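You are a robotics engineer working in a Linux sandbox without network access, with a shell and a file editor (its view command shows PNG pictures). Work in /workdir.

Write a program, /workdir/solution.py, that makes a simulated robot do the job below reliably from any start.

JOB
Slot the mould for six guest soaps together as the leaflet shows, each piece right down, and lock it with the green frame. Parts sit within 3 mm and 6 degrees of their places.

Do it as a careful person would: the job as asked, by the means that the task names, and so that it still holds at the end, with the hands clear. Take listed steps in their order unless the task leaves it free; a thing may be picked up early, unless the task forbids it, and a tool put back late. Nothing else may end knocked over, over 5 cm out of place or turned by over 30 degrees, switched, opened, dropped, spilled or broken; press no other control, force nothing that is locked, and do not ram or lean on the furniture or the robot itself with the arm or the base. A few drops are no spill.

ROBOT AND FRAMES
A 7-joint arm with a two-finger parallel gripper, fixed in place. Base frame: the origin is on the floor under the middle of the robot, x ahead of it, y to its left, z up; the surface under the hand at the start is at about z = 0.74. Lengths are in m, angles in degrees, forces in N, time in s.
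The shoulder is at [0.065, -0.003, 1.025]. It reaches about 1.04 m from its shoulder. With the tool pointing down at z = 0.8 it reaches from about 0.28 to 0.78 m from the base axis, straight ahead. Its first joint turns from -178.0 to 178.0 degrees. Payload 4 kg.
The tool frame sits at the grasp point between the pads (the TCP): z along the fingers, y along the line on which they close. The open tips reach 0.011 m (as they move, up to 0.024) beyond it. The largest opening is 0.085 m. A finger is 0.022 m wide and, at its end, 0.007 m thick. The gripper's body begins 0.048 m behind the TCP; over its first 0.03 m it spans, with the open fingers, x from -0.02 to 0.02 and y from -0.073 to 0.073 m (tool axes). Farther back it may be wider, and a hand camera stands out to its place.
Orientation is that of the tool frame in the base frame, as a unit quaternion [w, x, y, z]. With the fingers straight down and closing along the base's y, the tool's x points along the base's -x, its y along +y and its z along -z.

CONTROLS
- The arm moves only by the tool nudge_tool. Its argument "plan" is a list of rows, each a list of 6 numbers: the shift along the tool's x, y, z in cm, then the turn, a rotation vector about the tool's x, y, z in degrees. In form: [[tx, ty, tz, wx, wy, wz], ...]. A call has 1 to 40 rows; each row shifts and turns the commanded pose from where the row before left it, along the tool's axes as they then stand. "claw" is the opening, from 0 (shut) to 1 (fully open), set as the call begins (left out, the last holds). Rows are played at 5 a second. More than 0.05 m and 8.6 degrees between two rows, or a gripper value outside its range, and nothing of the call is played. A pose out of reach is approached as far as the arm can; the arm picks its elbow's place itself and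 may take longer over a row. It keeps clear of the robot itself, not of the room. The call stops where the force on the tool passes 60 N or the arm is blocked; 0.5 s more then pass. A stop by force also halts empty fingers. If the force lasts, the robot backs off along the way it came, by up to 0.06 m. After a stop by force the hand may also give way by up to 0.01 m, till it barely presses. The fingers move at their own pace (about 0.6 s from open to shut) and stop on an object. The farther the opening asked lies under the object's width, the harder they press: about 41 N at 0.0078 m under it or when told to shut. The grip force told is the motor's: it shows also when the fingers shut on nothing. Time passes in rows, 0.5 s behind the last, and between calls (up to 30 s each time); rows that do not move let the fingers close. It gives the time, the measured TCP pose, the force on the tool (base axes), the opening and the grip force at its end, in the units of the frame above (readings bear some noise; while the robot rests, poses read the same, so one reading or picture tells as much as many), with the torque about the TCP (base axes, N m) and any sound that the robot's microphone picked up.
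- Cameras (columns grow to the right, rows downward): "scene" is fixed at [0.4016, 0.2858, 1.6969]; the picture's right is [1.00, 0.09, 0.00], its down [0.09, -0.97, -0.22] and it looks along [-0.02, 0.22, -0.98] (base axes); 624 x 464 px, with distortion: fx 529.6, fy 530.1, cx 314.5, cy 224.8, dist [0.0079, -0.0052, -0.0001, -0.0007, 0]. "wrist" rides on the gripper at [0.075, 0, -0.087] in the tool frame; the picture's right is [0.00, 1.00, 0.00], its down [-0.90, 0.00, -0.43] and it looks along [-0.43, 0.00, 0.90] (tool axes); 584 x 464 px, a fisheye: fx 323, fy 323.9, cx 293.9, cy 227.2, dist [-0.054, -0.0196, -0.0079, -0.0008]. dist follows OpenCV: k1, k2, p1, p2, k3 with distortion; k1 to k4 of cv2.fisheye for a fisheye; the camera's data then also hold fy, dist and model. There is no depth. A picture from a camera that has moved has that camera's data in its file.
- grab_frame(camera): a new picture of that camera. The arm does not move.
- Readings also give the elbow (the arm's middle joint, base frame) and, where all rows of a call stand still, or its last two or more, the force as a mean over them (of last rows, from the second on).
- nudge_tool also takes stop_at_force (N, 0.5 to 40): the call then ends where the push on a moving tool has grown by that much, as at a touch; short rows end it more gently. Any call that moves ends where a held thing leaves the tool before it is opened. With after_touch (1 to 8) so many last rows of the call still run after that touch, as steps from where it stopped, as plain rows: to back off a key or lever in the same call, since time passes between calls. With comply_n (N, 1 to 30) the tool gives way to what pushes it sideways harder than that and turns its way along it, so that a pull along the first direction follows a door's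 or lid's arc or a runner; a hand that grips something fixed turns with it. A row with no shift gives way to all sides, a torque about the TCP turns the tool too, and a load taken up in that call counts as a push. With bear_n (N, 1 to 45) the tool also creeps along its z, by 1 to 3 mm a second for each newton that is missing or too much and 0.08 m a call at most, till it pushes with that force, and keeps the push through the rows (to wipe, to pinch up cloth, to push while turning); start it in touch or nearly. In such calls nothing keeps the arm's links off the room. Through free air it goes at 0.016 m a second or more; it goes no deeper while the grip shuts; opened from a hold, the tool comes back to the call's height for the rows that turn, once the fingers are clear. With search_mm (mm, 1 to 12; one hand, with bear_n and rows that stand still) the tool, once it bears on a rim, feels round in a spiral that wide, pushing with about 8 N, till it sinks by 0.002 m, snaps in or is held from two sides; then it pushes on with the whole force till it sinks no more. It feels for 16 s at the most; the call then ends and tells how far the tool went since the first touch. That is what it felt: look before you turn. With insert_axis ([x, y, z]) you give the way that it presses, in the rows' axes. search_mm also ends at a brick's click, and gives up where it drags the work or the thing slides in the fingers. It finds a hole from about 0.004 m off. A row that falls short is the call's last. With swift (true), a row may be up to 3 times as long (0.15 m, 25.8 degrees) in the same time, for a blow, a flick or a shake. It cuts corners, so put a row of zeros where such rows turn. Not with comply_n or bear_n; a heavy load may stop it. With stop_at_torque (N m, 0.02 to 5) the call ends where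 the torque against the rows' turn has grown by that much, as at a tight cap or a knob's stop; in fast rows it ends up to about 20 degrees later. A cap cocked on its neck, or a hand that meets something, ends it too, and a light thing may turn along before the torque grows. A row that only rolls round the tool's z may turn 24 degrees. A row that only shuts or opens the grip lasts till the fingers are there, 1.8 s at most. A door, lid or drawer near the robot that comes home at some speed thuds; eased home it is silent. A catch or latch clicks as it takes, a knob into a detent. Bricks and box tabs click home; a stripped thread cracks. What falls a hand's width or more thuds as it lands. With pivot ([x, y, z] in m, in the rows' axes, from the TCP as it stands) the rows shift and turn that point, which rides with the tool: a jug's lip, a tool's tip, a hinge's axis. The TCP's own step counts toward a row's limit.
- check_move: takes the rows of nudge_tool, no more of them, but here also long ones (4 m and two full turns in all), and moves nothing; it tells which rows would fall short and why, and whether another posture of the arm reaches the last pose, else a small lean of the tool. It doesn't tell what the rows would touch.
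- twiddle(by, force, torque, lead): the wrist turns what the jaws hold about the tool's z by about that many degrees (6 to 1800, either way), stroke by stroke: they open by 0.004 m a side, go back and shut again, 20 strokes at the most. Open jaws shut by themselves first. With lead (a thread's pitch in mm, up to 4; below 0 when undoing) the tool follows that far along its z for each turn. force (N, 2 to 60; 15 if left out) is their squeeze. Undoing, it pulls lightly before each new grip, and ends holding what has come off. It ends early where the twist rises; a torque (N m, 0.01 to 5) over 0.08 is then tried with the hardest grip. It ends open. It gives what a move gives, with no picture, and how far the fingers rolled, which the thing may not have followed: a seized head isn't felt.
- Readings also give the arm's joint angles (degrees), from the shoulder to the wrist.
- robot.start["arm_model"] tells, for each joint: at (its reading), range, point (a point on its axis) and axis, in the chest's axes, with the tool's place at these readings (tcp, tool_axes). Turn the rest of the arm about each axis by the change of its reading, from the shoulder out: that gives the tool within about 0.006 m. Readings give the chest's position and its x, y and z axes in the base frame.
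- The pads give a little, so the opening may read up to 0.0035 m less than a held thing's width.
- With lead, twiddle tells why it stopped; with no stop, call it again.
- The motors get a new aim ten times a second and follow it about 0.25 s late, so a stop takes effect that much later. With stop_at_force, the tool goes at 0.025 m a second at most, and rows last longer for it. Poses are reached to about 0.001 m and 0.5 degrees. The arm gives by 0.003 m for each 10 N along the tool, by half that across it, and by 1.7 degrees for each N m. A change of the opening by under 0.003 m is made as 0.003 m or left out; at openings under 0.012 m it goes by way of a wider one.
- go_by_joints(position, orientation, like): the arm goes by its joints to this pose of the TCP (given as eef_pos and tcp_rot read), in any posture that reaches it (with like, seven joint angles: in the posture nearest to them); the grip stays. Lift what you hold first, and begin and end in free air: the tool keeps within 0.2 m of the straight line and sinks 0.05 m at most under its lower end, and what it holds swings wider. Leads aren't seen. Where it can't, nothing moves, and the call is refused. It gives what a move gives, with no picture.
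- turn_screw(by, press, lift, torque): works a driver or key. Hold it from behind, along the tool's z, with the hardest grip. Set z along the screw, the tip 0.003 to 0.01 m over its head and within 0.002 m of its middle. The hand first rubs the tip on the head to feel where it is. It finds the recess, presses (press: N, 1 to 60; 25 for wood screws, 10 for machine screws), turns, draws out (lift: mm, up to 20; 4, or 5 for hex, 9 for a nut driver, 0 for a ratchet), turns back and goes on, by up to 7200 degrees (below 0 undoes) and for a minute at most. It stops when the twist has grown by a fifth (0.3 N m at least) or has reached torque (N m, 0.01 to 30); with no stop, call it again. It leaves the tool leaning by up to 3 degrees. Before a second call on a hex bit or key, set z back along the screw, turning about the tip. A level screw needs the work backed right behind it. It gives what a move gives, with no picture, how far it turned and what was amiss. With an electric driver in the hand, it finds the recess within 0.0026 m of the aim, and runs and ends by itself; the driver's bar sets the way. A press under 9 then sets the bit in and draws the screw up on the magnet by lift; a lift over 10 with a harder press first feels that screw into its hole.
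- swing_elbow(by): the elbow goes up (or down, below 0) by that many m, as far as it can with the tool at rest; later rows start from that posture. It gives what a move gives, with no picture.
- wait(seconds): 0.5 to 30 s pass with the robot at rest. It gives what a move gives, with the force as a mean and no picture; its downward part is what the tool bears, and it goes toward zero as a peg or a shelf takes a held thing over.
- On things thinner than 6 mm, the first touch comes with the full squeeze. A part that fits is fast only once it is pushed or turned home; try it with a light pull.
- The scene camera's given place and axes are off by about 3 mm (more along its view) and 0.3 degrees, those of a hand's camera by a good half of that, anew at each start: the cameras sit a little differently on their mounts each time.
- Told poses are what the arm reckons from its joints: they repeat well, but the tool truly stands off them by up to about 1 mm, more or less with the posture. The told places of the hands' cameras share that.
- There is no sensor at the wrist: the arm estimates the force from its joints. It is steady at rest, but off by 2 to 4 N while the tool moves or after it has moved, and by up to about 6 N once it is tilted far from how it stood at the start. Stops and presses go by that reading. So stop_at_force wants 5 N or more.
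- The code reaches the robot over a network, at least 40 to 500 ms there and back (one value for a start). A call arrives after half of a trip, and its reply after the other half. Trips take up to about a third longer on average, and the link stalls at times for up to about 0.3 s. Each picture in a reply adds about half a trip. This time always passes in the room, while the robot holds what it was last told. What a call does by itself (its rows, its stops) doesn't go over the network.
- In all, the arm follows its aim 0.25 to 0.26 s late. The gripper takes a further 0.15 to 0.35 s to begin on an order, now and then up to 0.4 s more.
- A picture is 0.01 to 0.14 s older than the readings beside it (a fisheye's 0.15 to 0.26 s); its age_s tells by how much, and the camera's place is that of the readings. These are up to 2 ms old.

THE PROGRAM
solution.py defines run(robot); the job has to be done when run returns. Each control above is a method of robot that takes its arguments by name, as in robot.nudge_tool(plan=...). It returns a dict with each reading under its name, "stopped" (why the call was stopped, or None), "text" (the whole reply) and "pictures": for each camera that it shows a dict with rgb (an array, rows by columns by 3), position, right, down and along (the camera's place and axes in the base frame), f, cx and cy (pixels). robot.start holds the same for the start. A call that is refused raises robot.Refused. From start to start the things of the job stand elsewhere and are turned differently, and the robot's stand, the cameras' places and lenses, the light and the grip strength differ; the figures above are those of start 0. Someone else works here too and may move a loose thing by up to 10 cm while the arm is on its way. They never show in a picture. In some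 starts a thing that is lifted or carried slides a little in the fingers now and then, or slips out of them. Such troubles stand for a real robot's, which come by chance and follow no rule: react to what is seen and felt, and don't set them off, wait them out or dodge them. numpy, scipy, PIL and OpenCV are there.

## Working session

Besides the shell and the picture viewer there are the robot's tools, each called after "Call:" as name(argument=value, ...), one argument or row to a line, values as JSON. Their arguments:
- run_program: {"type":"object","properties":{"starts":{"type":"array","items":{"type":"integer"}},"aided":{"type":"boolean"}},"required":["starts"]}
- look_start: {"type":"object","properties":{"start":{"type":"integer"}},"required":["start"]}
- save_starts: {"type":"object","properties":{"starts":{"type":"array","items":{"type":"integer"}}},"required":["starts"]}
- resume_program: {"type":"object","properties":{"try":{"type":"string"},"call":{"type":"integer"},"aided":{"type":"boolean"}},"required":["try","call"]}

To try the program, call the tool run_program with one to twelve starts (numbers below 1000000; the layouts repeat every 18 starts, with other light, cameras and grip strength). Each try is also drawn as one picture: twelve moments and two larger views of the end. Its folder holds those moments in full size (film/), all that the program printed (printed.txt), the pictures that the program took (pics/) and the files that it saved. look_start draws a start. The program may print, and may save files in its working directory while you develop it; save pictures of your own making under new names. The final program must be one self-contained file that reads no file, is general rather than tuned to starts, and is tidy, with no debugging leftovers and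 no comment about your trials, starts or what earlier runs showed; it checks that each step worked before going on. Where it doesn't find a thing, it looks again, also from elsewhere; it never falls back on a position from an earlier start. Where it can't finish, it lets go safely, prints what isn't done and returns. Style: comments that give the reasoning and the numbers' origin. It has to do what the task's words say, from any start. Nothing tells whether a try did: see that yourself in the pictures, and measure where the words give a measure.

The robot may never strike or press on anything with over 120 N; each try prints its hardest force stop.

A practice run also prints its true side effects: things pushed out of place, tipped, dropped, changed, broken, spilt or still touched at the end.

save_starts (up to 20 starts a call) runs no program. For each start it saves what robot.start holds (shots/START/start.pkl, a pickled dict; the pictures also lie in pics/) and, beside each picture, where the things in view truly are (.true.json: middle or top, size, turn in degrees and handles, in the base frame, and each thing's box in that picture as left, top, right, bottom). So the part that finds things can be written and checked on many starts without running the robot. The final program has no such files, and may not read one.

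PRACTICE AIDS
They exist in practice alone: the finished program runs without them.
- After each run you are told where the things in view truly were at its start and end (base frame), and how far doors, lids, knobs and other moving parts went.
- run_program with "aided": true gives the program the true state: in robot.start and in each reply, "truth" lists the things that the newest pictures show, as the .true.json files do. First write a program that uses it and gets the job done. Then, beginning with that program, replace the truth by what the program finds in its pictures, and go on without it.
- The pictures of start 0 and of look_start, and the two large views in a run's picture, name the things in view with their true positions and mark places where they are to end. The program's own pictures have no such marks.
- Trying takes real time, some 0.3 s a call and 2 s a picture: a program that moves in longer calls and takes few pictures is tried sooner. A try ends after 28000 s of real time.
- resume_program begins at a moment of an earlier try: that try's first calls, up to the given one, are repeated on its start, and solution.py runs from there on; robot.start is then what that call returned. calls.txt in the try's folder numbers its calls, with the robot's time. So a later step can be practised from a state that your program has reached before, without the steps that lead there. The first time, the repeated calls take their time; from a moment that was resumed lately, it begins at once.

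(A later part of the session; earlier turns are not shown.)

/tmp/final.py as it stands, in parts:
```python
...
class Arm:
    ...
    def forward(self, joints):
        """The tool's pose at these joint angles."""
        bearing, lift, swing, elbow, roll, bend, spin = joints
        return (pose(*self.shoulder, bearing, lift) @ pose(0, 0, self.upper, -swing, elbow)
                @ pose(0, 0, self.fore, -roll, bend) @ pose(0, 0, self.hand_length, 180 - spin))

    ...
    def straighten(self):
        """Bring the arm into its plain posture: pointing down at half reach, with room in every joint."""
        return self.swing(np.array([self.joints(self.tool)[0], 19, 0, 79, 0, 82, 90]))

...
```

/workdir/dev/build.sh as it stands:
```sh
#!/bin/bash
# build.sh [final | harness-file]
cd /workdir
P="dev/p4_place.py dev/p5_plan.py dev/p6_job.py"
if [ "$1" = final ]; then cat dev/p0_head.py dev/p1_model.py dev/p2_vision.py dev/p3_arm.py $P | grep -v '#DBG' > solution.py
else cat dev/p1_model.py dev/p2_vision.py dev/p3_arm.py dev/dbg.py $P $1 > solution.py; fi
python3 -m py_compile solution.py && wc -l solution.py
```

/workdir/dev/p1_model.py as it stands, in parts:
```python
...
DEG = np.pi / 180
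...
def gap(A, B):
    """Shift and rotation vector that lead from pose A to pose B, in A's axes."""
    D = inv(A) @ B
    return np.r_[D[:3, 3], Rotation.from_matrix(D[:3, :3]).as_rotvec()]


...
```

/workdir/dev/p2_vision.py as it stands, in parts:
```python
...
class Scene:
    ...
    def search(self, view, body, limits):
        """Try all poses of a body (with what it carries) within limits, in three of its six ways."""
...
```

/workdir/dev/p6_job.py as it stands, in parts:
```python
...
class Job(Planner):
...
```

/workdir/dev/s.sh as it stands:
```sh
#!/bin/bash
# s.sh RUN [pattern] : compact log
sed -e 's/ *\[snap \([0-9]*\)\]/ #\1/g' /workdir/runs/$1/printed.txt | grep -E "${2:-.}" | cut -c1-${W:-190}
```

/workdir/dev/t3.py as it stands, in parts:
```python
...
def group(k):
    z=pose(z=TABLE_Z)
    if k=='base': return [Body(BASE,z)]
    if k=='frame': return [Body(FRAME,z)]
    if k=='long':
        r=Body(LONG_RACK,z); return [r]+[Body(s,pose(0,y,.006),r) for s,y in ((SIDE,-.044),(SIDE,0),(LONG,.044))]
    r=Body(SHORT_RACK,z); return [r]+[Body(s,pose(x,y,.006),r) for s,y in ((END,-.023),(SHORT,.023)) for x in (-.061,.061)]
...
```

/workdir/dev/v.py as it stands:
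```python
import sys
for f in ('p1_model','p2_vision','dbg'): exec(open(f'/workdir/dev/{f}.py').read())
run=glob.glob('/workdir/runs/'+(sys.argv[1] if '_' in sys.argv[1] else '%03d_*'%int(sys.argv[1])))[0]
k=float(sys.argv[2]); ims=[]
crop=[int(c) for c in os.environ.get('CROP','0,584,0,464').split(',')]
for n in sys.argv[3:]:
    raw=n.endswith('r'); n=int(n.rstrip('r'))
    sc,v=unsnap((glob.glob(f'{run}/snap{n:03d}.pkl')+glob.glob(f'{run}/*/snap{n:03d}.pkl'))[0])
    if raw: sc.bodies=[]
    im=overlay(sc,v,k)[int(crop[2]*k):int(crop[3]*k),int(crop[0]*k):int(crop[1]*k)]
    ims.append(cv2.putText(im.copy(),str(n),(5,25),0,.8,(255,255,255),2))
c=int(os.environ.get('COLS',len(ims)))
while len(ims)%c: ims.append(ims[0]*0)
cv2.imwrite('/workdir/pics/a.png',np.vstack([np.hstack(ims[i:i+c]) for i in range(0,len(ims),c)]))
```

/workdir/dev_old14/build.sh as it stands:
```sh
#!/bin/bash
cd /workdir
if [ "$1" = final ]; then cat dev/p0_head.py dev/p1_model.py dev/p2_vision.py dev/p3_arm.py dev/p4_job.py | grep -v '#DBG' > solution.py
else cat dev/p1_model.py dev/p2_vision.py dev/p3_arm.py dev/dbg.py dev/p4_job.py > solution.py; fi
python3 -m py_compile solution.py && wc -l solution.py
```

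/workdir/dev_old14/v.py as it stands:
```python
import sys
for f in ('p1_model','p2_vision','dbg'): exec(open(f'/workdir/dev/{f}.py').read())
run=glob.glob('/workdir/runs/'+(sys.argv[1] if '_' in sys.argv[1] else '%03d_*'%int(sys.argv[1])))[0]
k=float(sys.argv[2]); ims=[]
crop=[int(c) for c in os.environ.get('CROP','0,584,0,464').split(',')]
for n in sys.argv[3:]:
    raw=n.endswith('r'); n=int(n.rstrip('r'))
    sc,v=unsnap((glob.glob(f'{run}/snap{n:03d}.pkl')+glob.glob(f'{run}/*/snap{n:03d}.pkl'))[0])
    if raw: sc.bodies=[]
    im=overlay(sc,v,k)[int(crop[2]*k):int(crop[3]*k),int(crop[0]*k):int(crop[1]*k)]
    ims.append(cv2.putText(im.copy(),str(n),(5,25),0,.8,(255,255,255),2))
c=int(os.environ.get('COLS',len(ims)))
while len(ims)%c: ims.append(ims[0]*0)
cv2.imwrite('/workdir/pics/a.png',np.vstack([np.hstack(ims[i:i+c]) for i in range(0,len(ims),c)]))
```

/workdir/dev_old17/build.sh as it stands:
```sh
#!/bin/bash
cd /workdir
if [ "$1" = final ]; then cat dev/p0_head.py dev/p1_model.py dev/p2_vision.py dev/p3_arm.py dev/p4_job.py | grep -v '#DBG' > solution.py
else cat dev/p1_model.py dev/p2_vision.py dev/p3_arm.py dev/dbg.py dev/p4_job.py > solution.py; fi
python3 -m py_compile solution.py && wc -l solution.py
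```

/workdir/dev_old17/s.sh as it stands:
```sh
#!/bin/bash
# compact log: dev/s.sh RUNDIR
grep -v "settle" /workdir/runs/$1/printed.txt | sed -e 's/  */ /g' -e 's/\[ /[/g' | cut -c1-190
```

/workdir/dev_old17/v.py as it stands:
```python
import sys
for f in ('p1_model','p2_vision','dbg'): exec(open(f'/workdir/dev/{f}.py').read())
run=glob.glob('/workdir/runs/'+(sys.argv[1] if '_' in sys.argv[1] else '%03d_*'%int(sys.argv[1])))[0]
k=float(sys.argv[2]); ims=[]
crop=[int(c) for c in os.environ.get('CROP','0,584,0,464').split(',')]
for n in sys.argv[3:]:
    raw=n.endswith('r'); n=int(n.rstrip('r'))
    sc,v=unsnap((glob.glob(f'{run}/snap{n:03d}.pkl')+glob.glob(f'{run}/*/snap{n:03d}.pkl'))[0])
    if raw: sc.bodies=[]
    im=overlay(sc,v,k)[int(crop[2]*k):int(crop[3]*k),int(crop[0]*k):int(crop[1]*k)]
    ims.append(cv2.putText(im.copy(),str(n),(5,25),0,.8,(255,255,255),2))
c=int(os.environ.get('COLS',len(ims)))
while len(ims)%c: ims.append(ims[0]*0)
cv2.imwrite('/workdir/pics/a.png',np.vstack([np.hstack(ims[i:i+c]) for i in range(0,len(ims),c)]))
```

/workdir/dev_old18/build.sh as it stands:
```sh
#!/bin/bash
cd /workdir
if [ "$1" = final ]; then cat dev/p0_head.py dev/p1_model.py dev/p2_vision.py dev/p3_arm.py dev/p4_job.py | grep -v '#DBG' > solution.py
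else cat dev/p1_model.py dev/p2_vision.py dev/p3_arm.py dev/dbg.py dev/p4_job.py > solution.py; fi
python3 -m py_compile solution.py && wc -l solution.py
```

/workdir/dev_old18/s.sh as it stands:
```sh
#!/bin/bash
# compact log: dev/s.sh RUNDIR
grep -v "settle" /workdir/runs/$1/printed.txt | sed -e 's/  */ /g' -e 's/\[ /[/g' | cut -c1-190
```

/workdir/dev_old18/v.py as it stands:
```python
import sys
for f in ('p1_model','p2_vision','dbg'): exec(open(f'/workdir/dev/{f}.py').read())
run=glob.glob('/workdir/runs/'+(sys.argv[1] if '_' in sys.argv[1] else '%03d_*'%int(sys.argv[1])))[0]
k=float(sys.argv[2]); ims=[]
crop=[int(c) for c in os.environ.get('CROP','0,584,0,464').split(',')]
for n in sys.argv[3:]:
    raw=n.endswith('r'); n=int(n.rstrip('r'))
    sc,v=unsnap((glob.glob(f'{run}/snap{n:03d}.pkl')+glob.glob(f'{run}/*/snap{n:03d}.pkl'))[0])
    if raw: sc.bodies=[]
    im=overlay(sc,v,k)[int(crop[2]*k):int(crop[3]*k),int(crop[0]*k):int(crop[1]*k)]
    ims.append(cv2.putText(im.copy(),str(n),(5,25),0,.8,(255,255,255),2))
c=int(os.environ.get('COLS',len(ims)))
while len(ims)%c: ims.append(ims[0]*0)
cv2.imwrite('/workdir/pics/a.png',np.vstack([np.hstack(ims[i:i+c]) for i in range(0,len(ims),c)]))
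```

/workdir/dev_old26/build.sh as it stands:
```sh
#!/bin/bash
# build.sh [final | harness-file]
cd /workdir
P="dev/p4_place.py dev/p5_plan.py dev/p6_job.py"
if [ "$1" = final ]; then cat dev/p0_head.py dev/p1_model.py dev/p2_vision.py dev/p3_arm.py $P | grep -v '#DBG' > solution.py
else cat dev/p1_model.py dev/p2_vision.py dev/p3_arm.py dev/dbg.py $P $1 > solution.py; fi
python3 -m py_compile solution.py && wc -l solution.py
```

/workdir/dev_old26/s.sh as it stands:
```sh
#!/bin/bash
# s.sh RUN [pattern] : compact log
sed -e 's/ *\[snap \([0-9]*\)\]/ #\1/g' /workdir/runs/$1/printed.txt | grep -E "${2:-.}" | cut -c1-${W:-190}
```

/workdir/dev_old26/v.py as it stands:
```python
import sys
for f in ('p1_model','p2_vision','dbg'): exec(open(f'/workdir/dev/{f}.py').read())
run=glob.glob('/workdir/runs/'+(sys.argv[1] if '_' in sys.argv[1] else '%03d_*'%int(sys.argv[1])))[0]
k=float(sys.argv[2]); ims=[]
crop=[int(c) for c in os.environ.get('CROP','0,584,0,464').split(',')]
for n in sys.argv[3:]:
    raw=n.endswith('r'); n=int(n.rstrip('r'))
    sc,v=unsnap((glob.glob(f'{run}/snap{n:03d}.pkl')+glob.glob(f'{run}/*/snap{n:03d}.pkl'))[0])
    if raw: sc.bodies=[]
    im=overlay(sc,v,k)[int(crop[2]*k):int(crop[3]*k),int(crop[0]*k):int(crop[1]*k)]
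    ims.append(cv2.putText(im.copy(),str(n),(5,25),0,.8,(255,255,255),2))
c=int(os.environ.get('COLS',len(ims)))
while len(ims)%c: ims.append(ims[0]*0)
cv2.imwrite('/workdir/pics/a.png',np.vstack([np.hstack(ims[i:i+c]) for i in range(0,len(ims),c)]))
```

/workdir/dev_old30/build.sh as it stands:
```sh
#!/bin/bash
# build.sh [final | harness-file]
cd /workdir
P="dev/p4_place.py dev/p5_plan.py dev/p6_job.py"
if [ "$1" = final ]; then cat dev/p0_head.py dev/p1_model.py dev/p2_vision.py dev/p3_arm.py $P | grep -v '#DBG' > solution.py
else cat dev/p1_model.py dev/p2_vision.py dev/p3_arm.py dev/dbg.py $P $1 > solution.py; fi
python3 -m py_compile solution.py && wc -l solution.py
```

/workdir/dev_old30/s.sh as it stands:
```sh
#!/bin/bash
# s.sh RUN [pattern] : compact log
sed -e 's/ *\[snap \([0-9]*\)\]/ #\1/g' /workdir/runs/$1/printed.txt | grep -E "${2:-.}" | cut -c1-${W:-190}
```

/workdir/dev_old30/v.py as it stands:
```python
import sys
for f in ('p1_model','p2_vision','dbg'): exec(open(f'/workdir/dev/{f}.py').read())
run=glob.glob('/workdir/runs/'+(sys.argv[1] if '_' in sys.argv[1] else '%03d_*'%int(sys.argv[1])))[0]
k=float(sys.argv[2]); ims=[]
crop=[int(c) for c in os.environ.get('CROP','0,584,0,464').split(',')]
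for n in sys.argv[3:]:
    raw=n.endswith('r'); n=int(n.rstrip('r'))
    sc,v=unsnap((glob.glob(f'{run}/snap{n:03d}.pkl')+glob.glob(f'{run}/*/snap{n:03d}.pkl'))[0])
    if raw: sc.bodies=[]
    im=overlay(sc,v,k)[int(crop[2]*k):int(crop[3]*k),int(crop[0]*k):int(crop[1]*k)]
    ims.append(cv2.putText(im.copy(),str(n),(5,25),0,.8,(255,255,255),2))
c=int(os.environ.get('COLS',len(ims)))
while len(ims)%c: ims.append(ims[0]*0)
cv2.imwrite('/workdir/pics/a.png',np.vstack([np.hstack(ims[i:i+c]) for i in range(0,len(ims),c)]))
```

```bash
cd /workdir; W=220 dev/s.sh 030_start17 'FLUNG|DROPPED|RESCUE|RECOVERED|LOSE|make out|patches|recheck|SLIDE|grasps|shelves|==|BRING|TAKE|PUT|####|AUDIT|refit|FAILED|refused|set down'
```

```text
 #7 == side cost 1.1 clock 70.4
#### FLUNG side share 0.15 88.1
DROPPED None [0.4894, 0.4402, 0.8848] 88.1
LOSE side
   recheck long divider [0.23 0.03 0.14]
LOSE long divider
   make out long divider [0.51 0.6  0.51 0.6 ] at [0.461, 0.445, 0.771] low 6.9 x^ 0.00 y^ -0.12 z^ -0.99 T:[-0.3 -0.5  1.7] tilt 7
 #9 #10 #11    patches long divider [0.49 0.44] [[0.338, 0.658], [0.2, 0.595], [0.459, 0.441], [0.487, 0.469]]
   make out long divider [0.51 0.6  0.51 0.6  0.62 0.54 0.62 0.54 0.63 0.62 0.63 0.62 0.17 0.23 0.17 0.23] at [0.461, 0.445, 0.772] low 7.6 x^ 0.01 y^ 0.15 z^ -0.99 T:[0.6 0.1 3.4] tilt 7
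 #12 #13 #14 RECOVERED long divider stray
   recheck long divider [0.55 0.74 0.26]
   make out side [0.11 0.04 0.12 0.04] at [0.493, 0.438, 0.858] low 87.3 x^ 0.03 y^ -0.00 z^ 1.00 T:[-13.1  44.9 -83.5] tilt 20
 #15 #16 #17    patches side [0.49 0.44] [[0.516, 0.516]]
   make out side [0.11 0.04 0.12 0.04 0.3  0.43 0.42 0.29 0.69 0.45 0.44 0.8 ] at [0.45, 0.453, 0.774] low 5.9 x^ -0.00 y^ -0.34 z^ 0.94 T:[-0.2  0.1 -0.1] tilt 20
 #18 #19 #20 RECOVERED side stray
   grasps [ 9.98 11.48 11.98 11.48 11.98 12.98 12.98 13.48 13.98 13.98 13.98 13.98 14.98 14.98 15.48 15.48 15.48 15.98 15.98 15.98]
RESCUE side opening 26 cost 10.0 tilt 20 to [0.427, 0.477, 0.746] up 1.00 clock 135.2
 #24    set down 0 0 [ 0.33  0.57 -0.57 -0.27  0.28 -0.15] 0.6 [0.4, -1.2, 2.5]
LOSE side
   recheck side [0.97 0.94 0.88]
   recheck long divider [0.72 0.76 0.89]
   make out side [0.73 0.39 0.53 0.67] at [0.426, 0.479, 0.774] low 6.2 x^ -0.00 y^ -0.00 z^ 1.00 T:[ 0.1  0.5 -0.8] tilt 0
 #25 #26 #27    patches side [0.43 0.48] [[0.354, 0.402], [0.493, 0.542], [0.27, 0.239], [0.315, 0.305]]
   make out side [0.73 0.39 0.53 0.67 0.15 0.15 0.23 0.17 0.2  0.24 0.11 0.28 0.37 0.66 0.73 0.35] at [0.426, 0.479, 0.774] low 6.2 x^ -0.00 y^ -0.00 z^ 1.00 T:[ 0.1  0.5 -0.8] tilt 0
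 #28 #29 #30 RECOVERED side stock
   grasps []
   grasps []
   grasps [0.  1.4 1.4 1.5 1.5 2.  2.  2.9 2.8 2.9 3.  3.  2.9 2.8 3.5 3.4 2.9 3.5 3.4 4. ]
   grasps [0. 0. 0. 1. 1. 1. 1. 1. 1. 2. 2. 2. 2. 2. 2. 3. 3. 3. 3. 3.]
RESCUE frame opening 26 cost 0.0 tilt 0 to [0.271, 0.518, 0.74] up 1.00 clock 265.7
 #34    set down 0 0 [ 0.51  0.51 -0.22 -0.19  0.21 -0.22] 0.2 [-0.5, 0.9, 2.8]
LOSE frame
   make out frame [0.98 0.73 0.98 0.73] at [0.27, 0.518, 0.757] low -0.3 x^ -0.00 y^ 0.00 z^ 1.00 T:[-0.2 -0.5  0.2] tilt 0
 #35 #36 #37 RECOVERED frame stock
   grasps []
   grasps []
   grasps [0.  1.4 1.5 2.  1.5 1.4 2.  2.8 2.9 2.9 3.  2.9 3.  3.4 2.8 3.4 3.5 2.9 3.4 3.5]
RESCUE long divider opening 26 cost 0.0 tilt 7 to [0.517, 0.326, 0.772] up -0.64 clock 364.4
 #40    swing refused [  29.   16.    0.  121. -115.   14. -144.]
   swing refused [  29.   16.    0.  121. -115.   14. -144.]
   swing refused [  29.   16.    0.  121. -115.   14. -144.]
DROPPED stopped in row 10: the held thing left the tool; the commanded pose is now the measured one [0.5174, 0.3264, 0.8157] 404.3
LOSE long divider
   make out long divider [0.21 0.23 0.21 0.23] at [0.528, 0.339, 0.787] low 23.9 x^ -0.14 y^ 0.89 z^ 0.44 T:[  6.6 -40.1 -20.4] tilt 90
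 #41 #42 #43    patches long divider [0.53 0.34] [[0.534, 0.339], [0.202, 0.59], [0.352, 0.621]]
   make out long divider [0.21 0.23 0.21 0.23 0.99 0.61 0.99 0.61 0.99 0.61 0.99 0.61] at [0.529, 0.34, 0.742] low -0.0 x^ -0.00 y^ -1.00 z^ -0.01 T:[-0.6  0.3  0.1] tilt 90
 #44 #45 #46 RECOVERED long divider stray
   grasps []
   grasps [-2.8 -2.8 -1.8 -1.8 -1.4 -1.4 -1.4 -1.4 -1.4 -1.4 -0.4 -0.4 -0.4  0.  -0.4 -0.4  0.  -0.4  0.   0. ]
   shelves [11.55 12.95 12.95 12.95 14.35 14.35 14.35 14.35 14.35 18.45 19.77 19.77]
RESCUE long divider opening 61 cost -2.8 tilt 0 to [0.649, 0.152, 0.794] up -0.00 clock 427.3
   set down 0 0 [ 0.32 -0.5  -2.33  0.22  0.05 -0.01] 2.3 [-1.9, -0.5, 5.0]
LOSE long divider
   recheck end [0.54 0.56 0.56]
   recheck short divider [0.52 0.31 0.43]
   make out long divider [0.98 0.66 0.98 0.66] at [0.658, 0.131, 0.795] low 53.0 x^ 0.00 y^ -1.00 z^ 0.00 T:[0.3 0.  0.3] tilt 90
 #50 #51 #52 RECOVERED long divider stray
   grasps [ 7.2   7.2   8.6   8.6  10.   10.   11.42 11.42 12.6  12.6  13.42 13.42 14.   14.   14.1  14.1  15.42 15.42 15.5  15.5 ]
RESCUE long divider opening 30 cost 7.2 tilt 60 to [0.459, 0.446, 0.746] up 1.00 clock 500.2
 #56    set down 0 0 [ 0.1  -0.34  0.42 -0.01  0.07  0.11] -0.4 [-1.2, 1.1, 3.1]
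LOSE long divider
   recheck side [0.97 0.89 0.96]
   recheck side [0.96 0.97 0.86]
   make out long divider [1.   0.88 1.   0.88] at [0.46, 0.449, 0.769] low 5.9 x^ 0.00 y^ -0.00 z^ 1.00 T:[0.  0.9 0.5] tilt 0
 #57 #58 #59 RECOVERED long divider stock
== side cost 1.1 clock 557.9
   FAILED True 3.1
AUDIT [0.96] lean [-0.17]
 #70 #71 BRING NEAR [-28.37 -20.49] room to frame 0.152
 #73 == side cost 0.8 clock 634.2
AUDIT [0.98 0.98] lean [ 0.01 -0.65]
 #81 #82 == end cost 0.5 clock 679.5
DROPPED stopped in row 9: the held thing left the tool; the commanded pose is now the measured one [0.6571, 0.3203, 0.8845] 696.0
LOSE end
   make out end [ 0.05 -0.01  0.05 -0.01] at [0.658, 0.322, 0.861] low 96.0 x^ -0.04 y^ 0.07 z^ 1.00 T:[-20.4 -46.  -96.4] tilt 0
 #84 #85 #86    patches end [0.66 0.32] [[0.667, 0.273]]
   make out end [ 0.05 -0.01  0.05 -0.01  0.87  0.82  0.87  0.82  0.82  0.88  0.82  0.88] at [0.668, 0.277, 0.764] low 0.1 x^ 0.00 y^ -0.00 z^ 1.00 T:[ 0.5  0.1 -0.6] tilt 0
 #87 #88 #89 RECOVERED end stray
 #90 AUDIT [0.98 0.94] lean [-0.01 -0.4 ]
 #91 #92 #93    grasps [0.  0.  1.4 1.5 1.4 1.5 2.  2.  2.9 2.9 2.8 2.9 3.4 3.4 3.4 2.8 2.9 2.9 3.5 3.4]
RESCUE end opening 26 cost 0.0 tilt 0 to [0.661, 0.157, 0.745] up 1.00 clock 743.5
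 #97    set down 0 0 [-0.53 -0.08 -0.52  0.02 -0.32  0.01] 0.5 [-0.9, -1.1, 3.7]
LOSE end
   recheck short divider [0.97 0.98 1.  ]
   make out end [0.77 0.7  0.77 0.7 ] at [0.662, 0.157, 0.77] low 6.0 x^ 0.00 y^ -0.02 z^ 1.00 T:[ 0.2 -0.4 -0.6] tilt 0
 #98 #99 #100 RECOVERED end stock
 #101 AUDIT [0.98 0.92] lean [ 0.09 -0.35]
 #102 #103 #104 == end cost 0.5 clock 827.2
AUDIT [0.99 0.93 0.96] lean [ 0.62 -0.6 ]
 #113 #114 == end cost 5.5 clock 874.9
AUDIT [0.98 0.9  0.89 0.63] lean [ 0.33 -0.04]
 #123 #124 == short divider cost 0.6 clock 922.1
#### FLUNG short divider share 0.50 940.7
DROPPED None [0.6427, 0.2876, 0.8841] 940.7
LOSE short divider
   make out short divider [0.08 0.02 0.08 0.02] at [0.642, 0.289, 0.863] low 97.0 x^ 0.06 y^ -0.10 z^ 0.99 T:[  14.3   46.3 -118.4] tilt 90
 #126 #127 #128    patches short divider [0.64 0.29] [[0.655, 0.254], [0.684, 0.519], [0.352, 0.615]]
   make out short divider [0.08 0.02 0.08 0.02 0.99 0.76 0.99 0.76 0.76 0.99 0.76 0.99] at [0.649, 0.249, 0.743] low 0.2 x^ -0.00 y^ -1.00 z^ 0.01 T:[ 0.3  0.5 -0.2] tilt 90
 #129 #130 #131 RECOVERED short divider stray
 #132 AUDIT [0.98 0.93 0.76 0.62] lean [-0.1  -0.51]
 #133 #134 #135    grasps []
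   grasps [0.   0.   1.   1.4  1.   1.67 1.4  2.4  1.67 2.4  2.67 2.67 3.07 3.07 4.07 4.07]
   shelves [11.35 11.35 12.85 13.02 13.02 13.02 13.02 13.02 13.02 13.02 13.02 14.52]
RESCUE short divider opening 61 cost 0.0 tilt 0 to [0.676, 0.144, 0.759] up 0.00 clock 988.6
   set down 0 0 [-0.44 -0.48 -2.13  0.    0.   -0.28] 2.1 [-1.3, 0.8, 1.4]
LOSE short divider
   make out short divider [0.99 0.86 0.99 0.86] at [0.654, 0.151, 0.76] low 17.9 x^ -0.00 y^ -1.00 z^ -0.01 T:[-0.3  0.3  0. ] tilt 90
 #139 #140 #141 RECOVERED short divider stray
 #142 AUDIT [0.98 0.96 0.96 0.7 ] lean [ 0.05 -0.29]
 #143 #144 #145    grasps [ 8.4   8.4   9.9   9.8   9.9  11.47 11.3  11.47 11.47 12.97 12.97 12.97 14.97 15.47 14.97 15.47 16.97 16.97 16.97 16.97]
RESCUE short divider opening 30 cost 8.4 tilt 61 to [0.694, 0.124, 0.745] up 1.00 clock 1075.7
 #148    swing refused [  10.   50.    0.   38.   -0.   92. -145.]
DROPPED stopped in row 4: the held thing left the tool; the commanded pose is now the measured one [0.6846, 0.1147, 0.9329] 1118.7
LOSE short divider
   make out short divider [0.09 0.04 0.09 0.04] at [0.696, 0.124, 0.902] low 135.4 x^ -0.08 y^ -0.00 z^ 1.00 T:[  13.1   -0.4 -131.6] tilt 0
 #149 #150 #151    patches short divider [0.69 0.12] [[0.688, 0.123], [0.577, -0.341]]
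   make out short divider [0.09 0.04 0.09 0.04 0.9  0.93 0.9  0.93 0.94 0.9  0.94 0.9 ] at [0.693, 0.123, 0.77] low 6.5 x^ 0.00 y^ -0.01 z^ 1.00 T:[-0.3  0.1 -0. ] tilt 0
 #152 #153 #154 RECOVERED short divider stock
 #155 AUDIT [0.98 0.92 1.   0.91] lean [-0.05 -0.47]
 #156 #157 #158 == short divider cost 0.6 clock 1162.7
AUDIT [0.95 0.93 0.96 0.81 0.99] lean [ 0.53 -1.03]
 #167 #168 == short divider cost 10.6 clock 1212.9
AUDIT [0.9  0.96 0.98 0.94 0.98 0.96] lean [ 0.56 -1.26]
 #177 #178 == long divider cost 0.8 clock 1260.7
   FAILED True 2.9
   FAILED True 4.1
   FAILED True 3.2
   FAILED True 3.4
   FAILED True 2.7
   FAILED True -1.6
   FAILED True 0.7
   FAILED True 2.0
   side refit 0.05 [ 0.02  0.89 -0.06  2.96 -0.04 -0.  ]
   FAILED True 4.1
   FAILED True 6.3
   side refit 0.43 [-0.13 -0.25 -0.1  -0.87  0.04  0.09]
   FAILED True 5.2
   side refit 0.34 [-0.37 -0.67 -0.14 -0.59  0.03  0.03]
   side refit 0.60 [ 0.27  0.21 -0.07  0.52 -0.02 -0.06]
AUDIT [0.94 0.92 0.91 0.95 0.99 0.92 1.  ] lean [0.2  0.07]
 #229 #230 == frame cost 1.3 clock 1487.8
   side refit 0.42 [ 0.57 -0.21 -0.05 -0.5  -0.03  0.  ]
   side refit 0.41 [-0.77  0.19 -0.01  8.35  0.02 -0.02]
AUDIT [0.89 0.41 0.89 0.85 0.96 0.99 1.   0.85] lean [-0.26  7.2 ]
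 #238 #239 #### DONE 1540.3
```

```bash
cd /workdir; cat > /tmp/h.py <<'E'

def run(robot):
    job = Job(robot); arm = job.arm
    arm.straighten()
    def attempt(j):
        j = np.array(j, float); goal = arm.forward(j)
        try:
            r = robot.go_by_joints(position=goal[:3, 3].tolist(), like=j.tolist(), orientation=np.roll(Rotation.from_matrix(goal[:3, :3]).as_quat(), 1).tolist())
            arm.reading, arm.seen = r, None; arm.aim = arm.tool
            print("ok", j, goal[:3, 3], r["joint angles"], r["clock"])
        except robot.Refused as e:
            print("REFUSED", j, goal[:3, 3], goal[:3, 2], str(e)[:400])
            d = gap(arm.tool, goal)
            try:
                c = robot.check_move(plan=[[float(v) for v in np.r_[d[:3] * 100, d[3:] / DEG]]])
                print("   check:", c["text"][:500])
            except robot.Refused as e: print("   check refused", e)
    for j in ([100, 12, 0, 127, 70, 52, 144], [81, 10, 0, 122, 76, 44, 153], [100, 12, 0, 127, 70, 52, 144], [100, 12, 0, 122, 70, 52, 144], [100, 12, 0, 117, 70, 52, 144], [100, 12, 0, 127, 70, 40, 144],
              [60, 19, 0, 79, 0, 82, 90], [29, 16, 0, 121, -115, 14, -144], [60, 19, 0, 79, 0, 82, 90], [10, 50, 0, 38, 0, 92, -145]):
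        attempt(j)
E
dev/build.sh /tmp/h.py; grep -n -A140 "== long divider" runs/030_start17/printed.txt | grep -v "settle base\|held 0" | cut -c1-200 | sed 's/\[snap \([0-9]*\)\] */#\1 /' | head -90
```

```text
2061 solution.py
382:      #177 [snap 178] == long divider cost 0.8 clock 1260.7
383-   spot long divider match 0.89 [ 0.56  0.21  0.07  0.01  0.01 -0.11] T:[-0.5  0.7  0.5] tilt 0
384-      #179 width 0.0040 35.9 [-1.4, 2.1, -0.1]
387-      #180 seen x [1.84 1.67] y [-1.23 -0.35] z [64.17 69.42] F [-1.7, 0.9, -0.6] drift [-0.44 -0.18 -0.4   0.35]
390-      #181 seen x [-1.95 -1.88] y [-0.61  0.06] z [49.68 58.76] F [-1.3, 1.0, 0.7] drift [-0.48 -0.3  -0.    0.41]
391-PECK long divider 0 [0, 0, 0] [-1.2  0.   0. ]
394-      #182 seen x [-2.01 -1.33] y [ 0.81 -0.54] z [44.  54.4] F [-1.3, 1.2, 3.6] drift [-0.09 -0.45  0.25  0.74]
395-   FAILED True 2.9
398-      #183 seen x [-1.25 -0.76] y [ 0.31 -1.59] z [63.76 72.61] F [-1.3, 0.1, -2.0] drift [-0.13 -0.4   0.13  1.39]
401-      #184 seen x [-1.79 -1.43] y [-0.08 -1.39] z [50.61 59.25] F [-1.0, 1.4, -0.1] drift [-0.28 -0.42  0.05  1.89]
402-PECK long divider 0 [1, 0, 0] [-1.5 -0.4 -0.4]
405-      #185 seen x [-2.01 -0.99] y [-0.55  0.37] z [45.27 55.2 ] F [-1.3, 1.3, 4.0] drift [-0.3  -1.01  0.41  1.2 ]
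406-   FAILED True 4.1
409-      #186 seen x [-1.08 -0.68] y [-0.35 -0.55] z [63.82 72.11] F [-0.7, 1.4, -2.3] drift [-0.28 -0.46 -0.18  2.29]
412-      #187 seen x [-1.61 -1.24] y [0.26 1.32] z [50.34 58.39] F [-1.7, 1.7, 1.4] drift [-0.45 -0.61  0.2   1.52]
413-PECK long divider 0 [2, 0, 0] [-1.7  0.7  0.7]
416-      #188 seen x [-2.25 -1.51] y [0.4  0.46] z [43.49 54.18] F [-2.1, 1.9, 4.6] drift [-0.31 -0.71  0.99  1.04]
417-   FAILED True 3.2
420-      #189 seen x [-1.88 -1.39] y [-0.37  0.04] z [64.18 72.63] F [-1.8, 0.9, -2.9] drift [-0.24 -0.52  1.05  1.19]
423-      #190 seen x [-2.05 -1.32] y [-1.93 -1.35] z [49.75 58.11] F [-1.1, 1.9, 0.5] drift [-0.29 -0.81  1.12  1.08]
424-PECK long divider 0 [3, 0, 0] [-1.7 -1.1 -1.1]
427-      #191 seen x [-2.35 -1.69] y [-0.95 -0.61] z [43.61 54.4 ] F [-0.9, 1.3, 3.9] drift [-0.21 -0.52  2.11  0.57]
428-   FAILED True 3.4
431-      #192 seen x [-1.64 -1.08] y [-0.95 -1.32] z [63.99 72.31] F [-0.6, 1.5, -2.3] drift [-0.18 -0.53  1.37  0.86]
434-      #193 seen x [-2.37 -1.8 ] y [0.99 0.5 ] z [50.72 59.08] F [-1.5, 1.6, 1.9] drift [-0.22 -0.57  0.94  0.73]
435-PECK long divider 0 [4, 0, 0] [-2.2 -0.  -0. ]
438-      #194 seen x [-2.37 -1.86] y [0.45 0.29] z [43.84 54.37] F [-1.7, 1.2, 4.6] drift [-0.62 -0.8   1.18  0.62]
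439-   FAILED True 2.7
442-      #195 seen x [-3.08 -2.54] y [ 0.02 -1.23] z [63.07 71.76] F [-0.5, 0.9, -1.3] drift [ 0.01 -0.31  1.29  1.58]
445-      #196 seen x [-0.92 -0.25] y [0.08 0.92] z [49.96 58.64] F [-1.6, 1.2, 0.0] drift [-0.2  -0.64  1.07  0.98]
446-PECK long divider 0 [5, 0, 0] [-0.5 -0.  -0. ]
449-      #197 seen x [-0.24  0.49] y [ 0.26 -0.37] z [40.69 48.95] F [-1.2, -0.4, 1.7] drift [-0.25 -0.77  1.2   0.91]
450-PECK long divider 1 [5, 0, 0] [1.2 0.  0. ]
453-      #198 seen x [0.6  0.79] y [0.81 0.55] z [43.55 45.05] F [-1.3, 3.0, 0.1] drift [-0.52 -0.69  1.21  0.7 ]
454-   FAILED True -1.6
457-      #199 seen x [1.03 1.12] y [ 1.   -0.06] z [65.84 66.85] F [-1.2, 1.6, -2.0] drift [-0.49 -0.58  0.83  1.03]
460-      #200 seen x [-0.35 -0.16] y [-0.12 -0.72] z [49.66 58.21] F [-1.8, 1.7, 0.3] drift [-0.56 -0.53  0.88  1.03]
461-PECK long divider 0 [5, 1, 0] [-0.5  0.   0. ]
464-      #201 seen x [0.14 0.33] y [-0.4  -0.79] z [41.72 48.74] F [-0.6, 0.5, -0.6] drift [-0.39 -0.44  1.05  1.02]
465-PECK long divider 1 [5, 1, 0] [ 1.5  0.  -0.4]
468-      #202 seen x [1.21 1.41] y [-0.21 -0.37] z [42.81 44.69] F [-0.6, 1.5, 0.1] drift [-0.28 -0.47  1.29  0.76]
469-   FAILED True 0.7
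472-      #203 seen x [0.01 0.22] y [ 0.28 -0.  ] z [64.89 66.55] F [-0.3, 2.0, -2.4] drift [-0.34 -0.54  1.23  0.98]
475-      #204 seen x [-0.73 -0.43] y [-0.92 -0.25] z [50.04 58.54] F [-1.9, 1.3, -0.8] drift [-0.49 -0.58  1.28  1.17]
476-PECK long divider 0 [5, 2, 0] [-0.5  0.  -0. ]
479-      #205 seen x [-0.16  0.42] y [0.25 0.68] z [43.21 52.84] F [-1.9, 0.0, 1.2] drift [-0.53 -0.83  1.62  0.38]
480-   FAILED True 2.0
483-      #206 seen x [-0.94 -0.69] y [0.99 0.85] z [61.08 70.04] F [-0.4, 1.5, -3.5] drift [-0.24 -0.26  1.18  0.81]
486-      #207 seen x [-2.35 -2.42] y [ 0.4 -0.8] z [49.98 58.39] F [-2.0, 0.9, 2.4] drift [-0.48 -0.2   0.84  1.58]
487-PECK long divider 0 [6, 2, 0] [-2.   1.4  1.4]
489-   side refit 0.05 [ 0.02  0.89 -0.06  2.96 -0.04 -0.  ]
491-      #208 seen x [-2.19 -2.32] y [1.79 0.4 ] z [42.77 53.59] F [-3.0, -0.1, 6.5] drift [-1.08 -0.6   1.4   1.6 ]
492-   FAILED True 4.1
495-      #209 seen x [-2.1  -1.95] y [1.91 1.95] z [62.45 71.66] F [-1.7, 0.6, -2.0] drift [-0.35 -0.25  1.15  1.3 ]
498-      #210 seen x [-0.25 -0.29] y [ 1.29 -1.24] z [71.16 71.7 ] F [-1.6, 1.8, 0.7] drift [-0.4  -0.36  0.58  2.15]
501-      #211 seen x [-1.16 -0.63] y [-0.06 -0.92] z [50.31 58.59] F [-1.1, 1.3, -0.4] drift [-0.17 -0.49  0.42  2.45]
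502-PECK long divider 0 [0, 0, 0] [-1.2  0.   0. ]
505-      #212 seen x [-1.15 -1.15] y [0.17 1.14] z [43.53 53.35] F [-2.7, 1.0, 5.9] drift [-0.6  -0.3   1.07  1.61]
506-   FAILED True 6.3
509-      #213 seen x [-0.84 -0.6 ] y [-0.25  2.29] z [63.39 72.83] F [-1.5, 0.6, -1.4] drift [-0.41 -0.36  1.28  1.15]
512-      #214 seen x [-0.7  -0.59] y [ 0.07 -0.09] z [51.02 58.66] F [-0.8, 2.3, -0.2] drift [-0.39 -0.33  1.37  1.05]
513-PECK long divider 0 [1, 0, 0] [-1.5 -0.4 -0.4]
516-      #215 seen x [0.28 0.51] y [0.26 0.3 ] z [41.2  47.63] F [0.0, 0.0, -0.1] drift [-0.35 -0.46  1.31  0.96]
517-PECK long divider 1 [1, 0, 0] [ 1.2 -0.4 -0.4]
520-      #216 seen x [1.49 1.83] y [-0.07  1.05] z [40.27 40.6 ] F [-1.6, 1.6, -0.2] drift [-0.38 -0.71  1.44  0.82]
521-PECK long divider 2 [1, 0, 0] [0. 0. 0.]
```

Call:
run_program(
  starts=[11],
  aided=true,
)

```text
start 11: the program ran to its end; ended at 56 s after 16 calls; force stops 0; side effects: none; picture: runs/031_start11/film.png
truly, at the start (base frame, m): mould base middle [0.586, 0.417, 0.748], turned -50.0 degrees; mould side middle [0.324, 0.51, 0.773], turned -135.0 degrees; mould side middle [0.355, 0.479, 0.773], turned -135.0 degrees; mould end middle [0.591, 0.157, 0.769], turned -45.0 degrees; mould end middle [0.677, 0.244, 0.769], turned -45.0 degrees; short divider middle [0.624, 0.125, 0.769], turned -45.0 degrees; short divider middle [0.71, 0.211, 0.769], turned -45.0 degrees; long divider middle [0.388, 0.446, 0.77], turned 45.0 degrees; clamping frame middle [0.476, 0.272, 0.757], turned 123.0 degrees
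truly, at the end (base frame, m): mould base middle [0.586, 0.417, 0.748], turned -50.0 degrees; mould side middle [0.324, 0.51, 0.773], turned -135.0 degrees; mould side middle [0.355, 0.479, 0.773], turned -135.0 degrees; mould end middle [0.591, 0.157, 0.769], turned -45.0 degrees; mould end middle [0.677, 0.244, 0.769], turned -45.0 degrees; short divider middle [0.624, 0.125, 0.769], turned -45.0 degrees; short divider middle [0.71, 0.211, 0.769], turned -45.0 degrees; long divider middle [0.388, 0.446, 0.77], turned 45.0 degrees; clamping frame middle [0.476, 0.272, 0.757], turned 123.0 degrees
   swung [-4. 19.  0. 79.  0. 82. 90.] [-3.2, 18.9, 0.9, 79.1, -0.2, 81.9, 90.4] 6.1 None
REFUSED [100.  12.   0. 127.  70.  52. 144.] [0.22 0.39 1.  ] [ 0.69  0.33 -0.64] it found no way there; nothing moved
   check: would fall short: row 1 (row 1: the arm would meet the robot's body; short by 0.073 m and 22.0 degrees; another posture of the arm reaches the last pose)
ok [ 81.  10.   0. 122.  76.  44. 153.] [0.33 0.4  1.04] [79.1, 10.1, -2.1, 121.9, 76.4, 44.3, 152.7] 11.4
REFUSED [100.  12.   0. 127.  70.  52. 144.] [0.22 0.39 1.  ] [ 0.69  0.33 -0.64] it found no way there; nothing moved
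   check: every row is in reach
REFUSED [100.  12.   0. 122.  70.  52. 144.] [0.22 0.43 1.03] [ 0.68  0.38 -0.62] it found no way there; nothing moved
   check: every row is in reach
REFUSED [100.  12.   0. 117.  70.  52. 144.] [0.21 0.46 1.05] [ 0.68  0.43 -0.6 ] it found no way there; nothing moved
   check: every row is in reach
REFUSED [100.  12.   0. 127.  70.  40. 144.] [0.17 0.42 0.98] [ 0.54  0.44 -0.72] it found no way there; nothing moved
   check: every row is in reach
ok [60. 19.  0. 79.  0. 82. 90.] [0.28 0.39 1.07] [60.9, 19.1, 1.6, 78.8, -0.5, 82.3, 90.6] 18.2
ok [  29.   16.    0.  121. -115.   14. -144.] [0.52 0.33 1.  ] [28.5, 16.0, -0.5, 121.1, -115.2, 13.8, -143.6] 30.8
ok [60. 19.  0. 79.  0. 82. 90.] [0.28 0.39 1.07] [58.6, 19.1, -1.5, 78.9, 0.3, 82.0, 89.8] 43.5
ok [  10.   50.    0.   38.    0.   92. -145.] [0.69 0.11 1.  ] [10.4, 50.0, 1.7, 37.9, -1.3, 92.2, -144.2] 56.2
```

```bash
cd /workdir; python3 - <<'E'
import glob,re
for f in sorted(glob.glob('runs/0[12]*/printed.txt')+glob.glob('runs/030*/printed.txt')):
    if int(f[5:8])<16: continue
    cur=None; out=[]; last=None
    for l in open(f):
        m=re.search(r'== (\w+)',l)
        if m: cur=m.group(1); out.append([cur,''])
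        m=re.search(r'PECK [a-z ]+ (\d)',l)
        if m: last=m.group(1)
        if 'FAILED' in l and out: out[-1][1]+=last
    if out: print(f[5:-12],' '.join(f'{a[:2]}:{b or "-"}' for a,b in out))
E
sed -n 382,530p runs/030_start17/printed.txt | grep "held" | cut -c1-150 | head -24; COLS=2 python3 dev/v.py 030_start17 1.5 182 188r 197 216r
```

```text
016_start2 si:- si:- en:11000
016_start4 si:0100 si:- en:1101100011000 en:11111111111111
016_start5 si:0 si:- en:111111111111
016_start6 si:- si:- en:00000 en:1111111111111111111
017_start4 si:- si:- en:- en:- sh:- sh:- lo:- fr:-
017_start5 si:- si:- en:- en:- sh:- sh:- sh:- lo:- fr:-
018_start0 si:- si:- en:- en:- sh:- sh:- lo:- fr:-
018_start1 si:- si:- en:- en:- sh:- sh:- lo:- fr:-
018_start12 si:- si:- en:- en:- sh:- sh:- lo:10 fr:-
018_start8 si:- si:- en:- en:- sh:- sh:- lo:-
020_start2 en:- sh:- si:- lo:-
020_start6 lo:- sh:- en:- si:-
021_start26 si:- si:1 en:- en:- sh:- sh:- lo:- fr:-
021_start30 si:- si:- en:- en:- sh:- sh:- lo:- fr:-
022_start2 en:- sh:- si:- lo:-
022_start6 lo:- sh:- en:- si:-
027_start44 si:0 si:- en:- en:- sh:- sh:- lo:- fr:-
027_start48 si:100 si:- en:- en:- sh:- sh:- lo:- fr:-
028_start3 si:- si:- en:- en:- en:- sh:- sh:- lo:- fr:- fr:- fr:-
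028_start7 si:- si:- en:- en:- sh:- sh:- sh:- lo:- lo:- fr:-
029_start16 si:- si:- en:- en:- en:- sh:- sh:- sh:- sh:- lo:- fr:- fr:-
029_start17 si:-
030_start11 si:- si:- si:- en:- en:- en:- sh:- sh:- lo:-
030_start17 si:- si:0 si:- en:- en:- en:- sh:- sh:- sh:- lo:00000110000 fr:-
   held 0.53 0.75 [ 1.22  0.32  4.41  0.   -2.04  0.09] w 0.0040 T:[ 0.2 -0.6 -5.5] tilt 1 SLID
   held 0.74 [ 0.07  0.33 -0.45 -0.   -0.01  0.09] T:[ 0.4 -0.  -5.5] tilt 3
   held 0.74 [ 0.17  0.37 -1.54 -0.   -0.15  0.06] T:[ 0.5 -0.  -6.8] tilt 3
   held 0.68 0.65 [ 0.23  0.37 -1.78 -0.   -0.09  0.07] w 0.0040 T:[ 0.2 -0.  -6.6] tilt 3 
   held 0.71 [-0.04  0.34  0.64 -0.    0.07  0.08] T:[ 0.1 -0.2 -6.4] tilt 3
   held 0.72 [ 0.05  0.35 -0.35 -0.   -0.06  0.03] T:[ 0.7 -0.5 -7.5] tilt 3
   held 0.62 0.58 [ 0.2   0.36 -1.39 -0.   -0.06  0.11] w 0.0040 T:[ 0.6  0.1 -8.4] tilt 2 
   held 0.66 [ 0.08  0.35 -0.5  -0.   -0.02  0.11] T:[-0.1 -0.5 -7.7] tilt 2
   held 0.71 [-0.07  0.33  0.28 -0.   -0.1   0.06] T:[-0.1 -0.7 -6.4] tilt 3
   held 0.60 0.59 [ 0.06  0.37 -0.44 -0.   -0.01  0.06] w 0.0040 T:[ 0.5 -0.6 -7.7] tilt 3 
   held 0.69 [ 0.01  0.39  0.03 -0.   -0.    0.06] T:[ 0.3 -0.7 -7.3] tilt 3
   held 0.70 [-0.07  0.35  0.14 -0.   -0.13  0.04] T:[ 0.3 -0.9 -6.7] tilt 3
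   held 0.67 0.67 [ 0.02  0.39 -0.14 -0.    0.    0.07] w 0.0040 T:[ 0.2 -0.8 -7.6] tilt 3 
   held 0.70 [-0.02  0.35  0.25 -0.    0.02  0.09] T:[-0.1  0.1 -7.4] tilt 3
   held 0.68 [-0.06  0.33  0.17 -0.   -0.13  0.08] T:[-0.1 -0.2 -7.4] tilt 3
   held 0.62 0.62 [ 0.08  0.37 -0.64 -0.   -0.09  0.07] w 0.0040 T:[ 1.  -0.5 -7.9] tilt 3 
   held 0.69 [-0.01  0.37 -0.03 -0.   -0.06  0.08] T:[ 0.3  0.2 -6.8] tilt 3
   held 0.66 [-0.08  0.33  1.12 -0.    0.09  0.09] T:[ 0.8 -0.2 -6.7] tilt 3
   held 0.68 [ 0.1   0.41 -1.14 -0.   -0.35  0.07] T:[ 0.  -0.6 -8.7] tilt 0
   held 0.67 0.39 [ 0.22  0.39 -1.04 -0.   -0.24  0.08] w 0.0040 T:[ 0.3 -0.7 -8. ] tilt 0 
   held 0.64 [ 0.04  0.37 -0.51 -0.   -0.11  0.09] T:[ 0.5 -0.6 -7.3] tilt 3
   held 0.66 [ 0.13  0.35  0.44 -0.    0.28  0.09] T:[ 1.  -0.4 -6.8] tilt 3
   held 0.62 [ 0.16  0.41 -1.27 -0.   -0.24  0.07] T:[ 0.2 -0.5 -8.3] tilt 0
   held 0.66 0.47 [ 0.15  0.37 -0.5  -0.   -0.19  0.07] w 0.0040 T:[ 0.5  0.2 -7.2] tilt 0 
```

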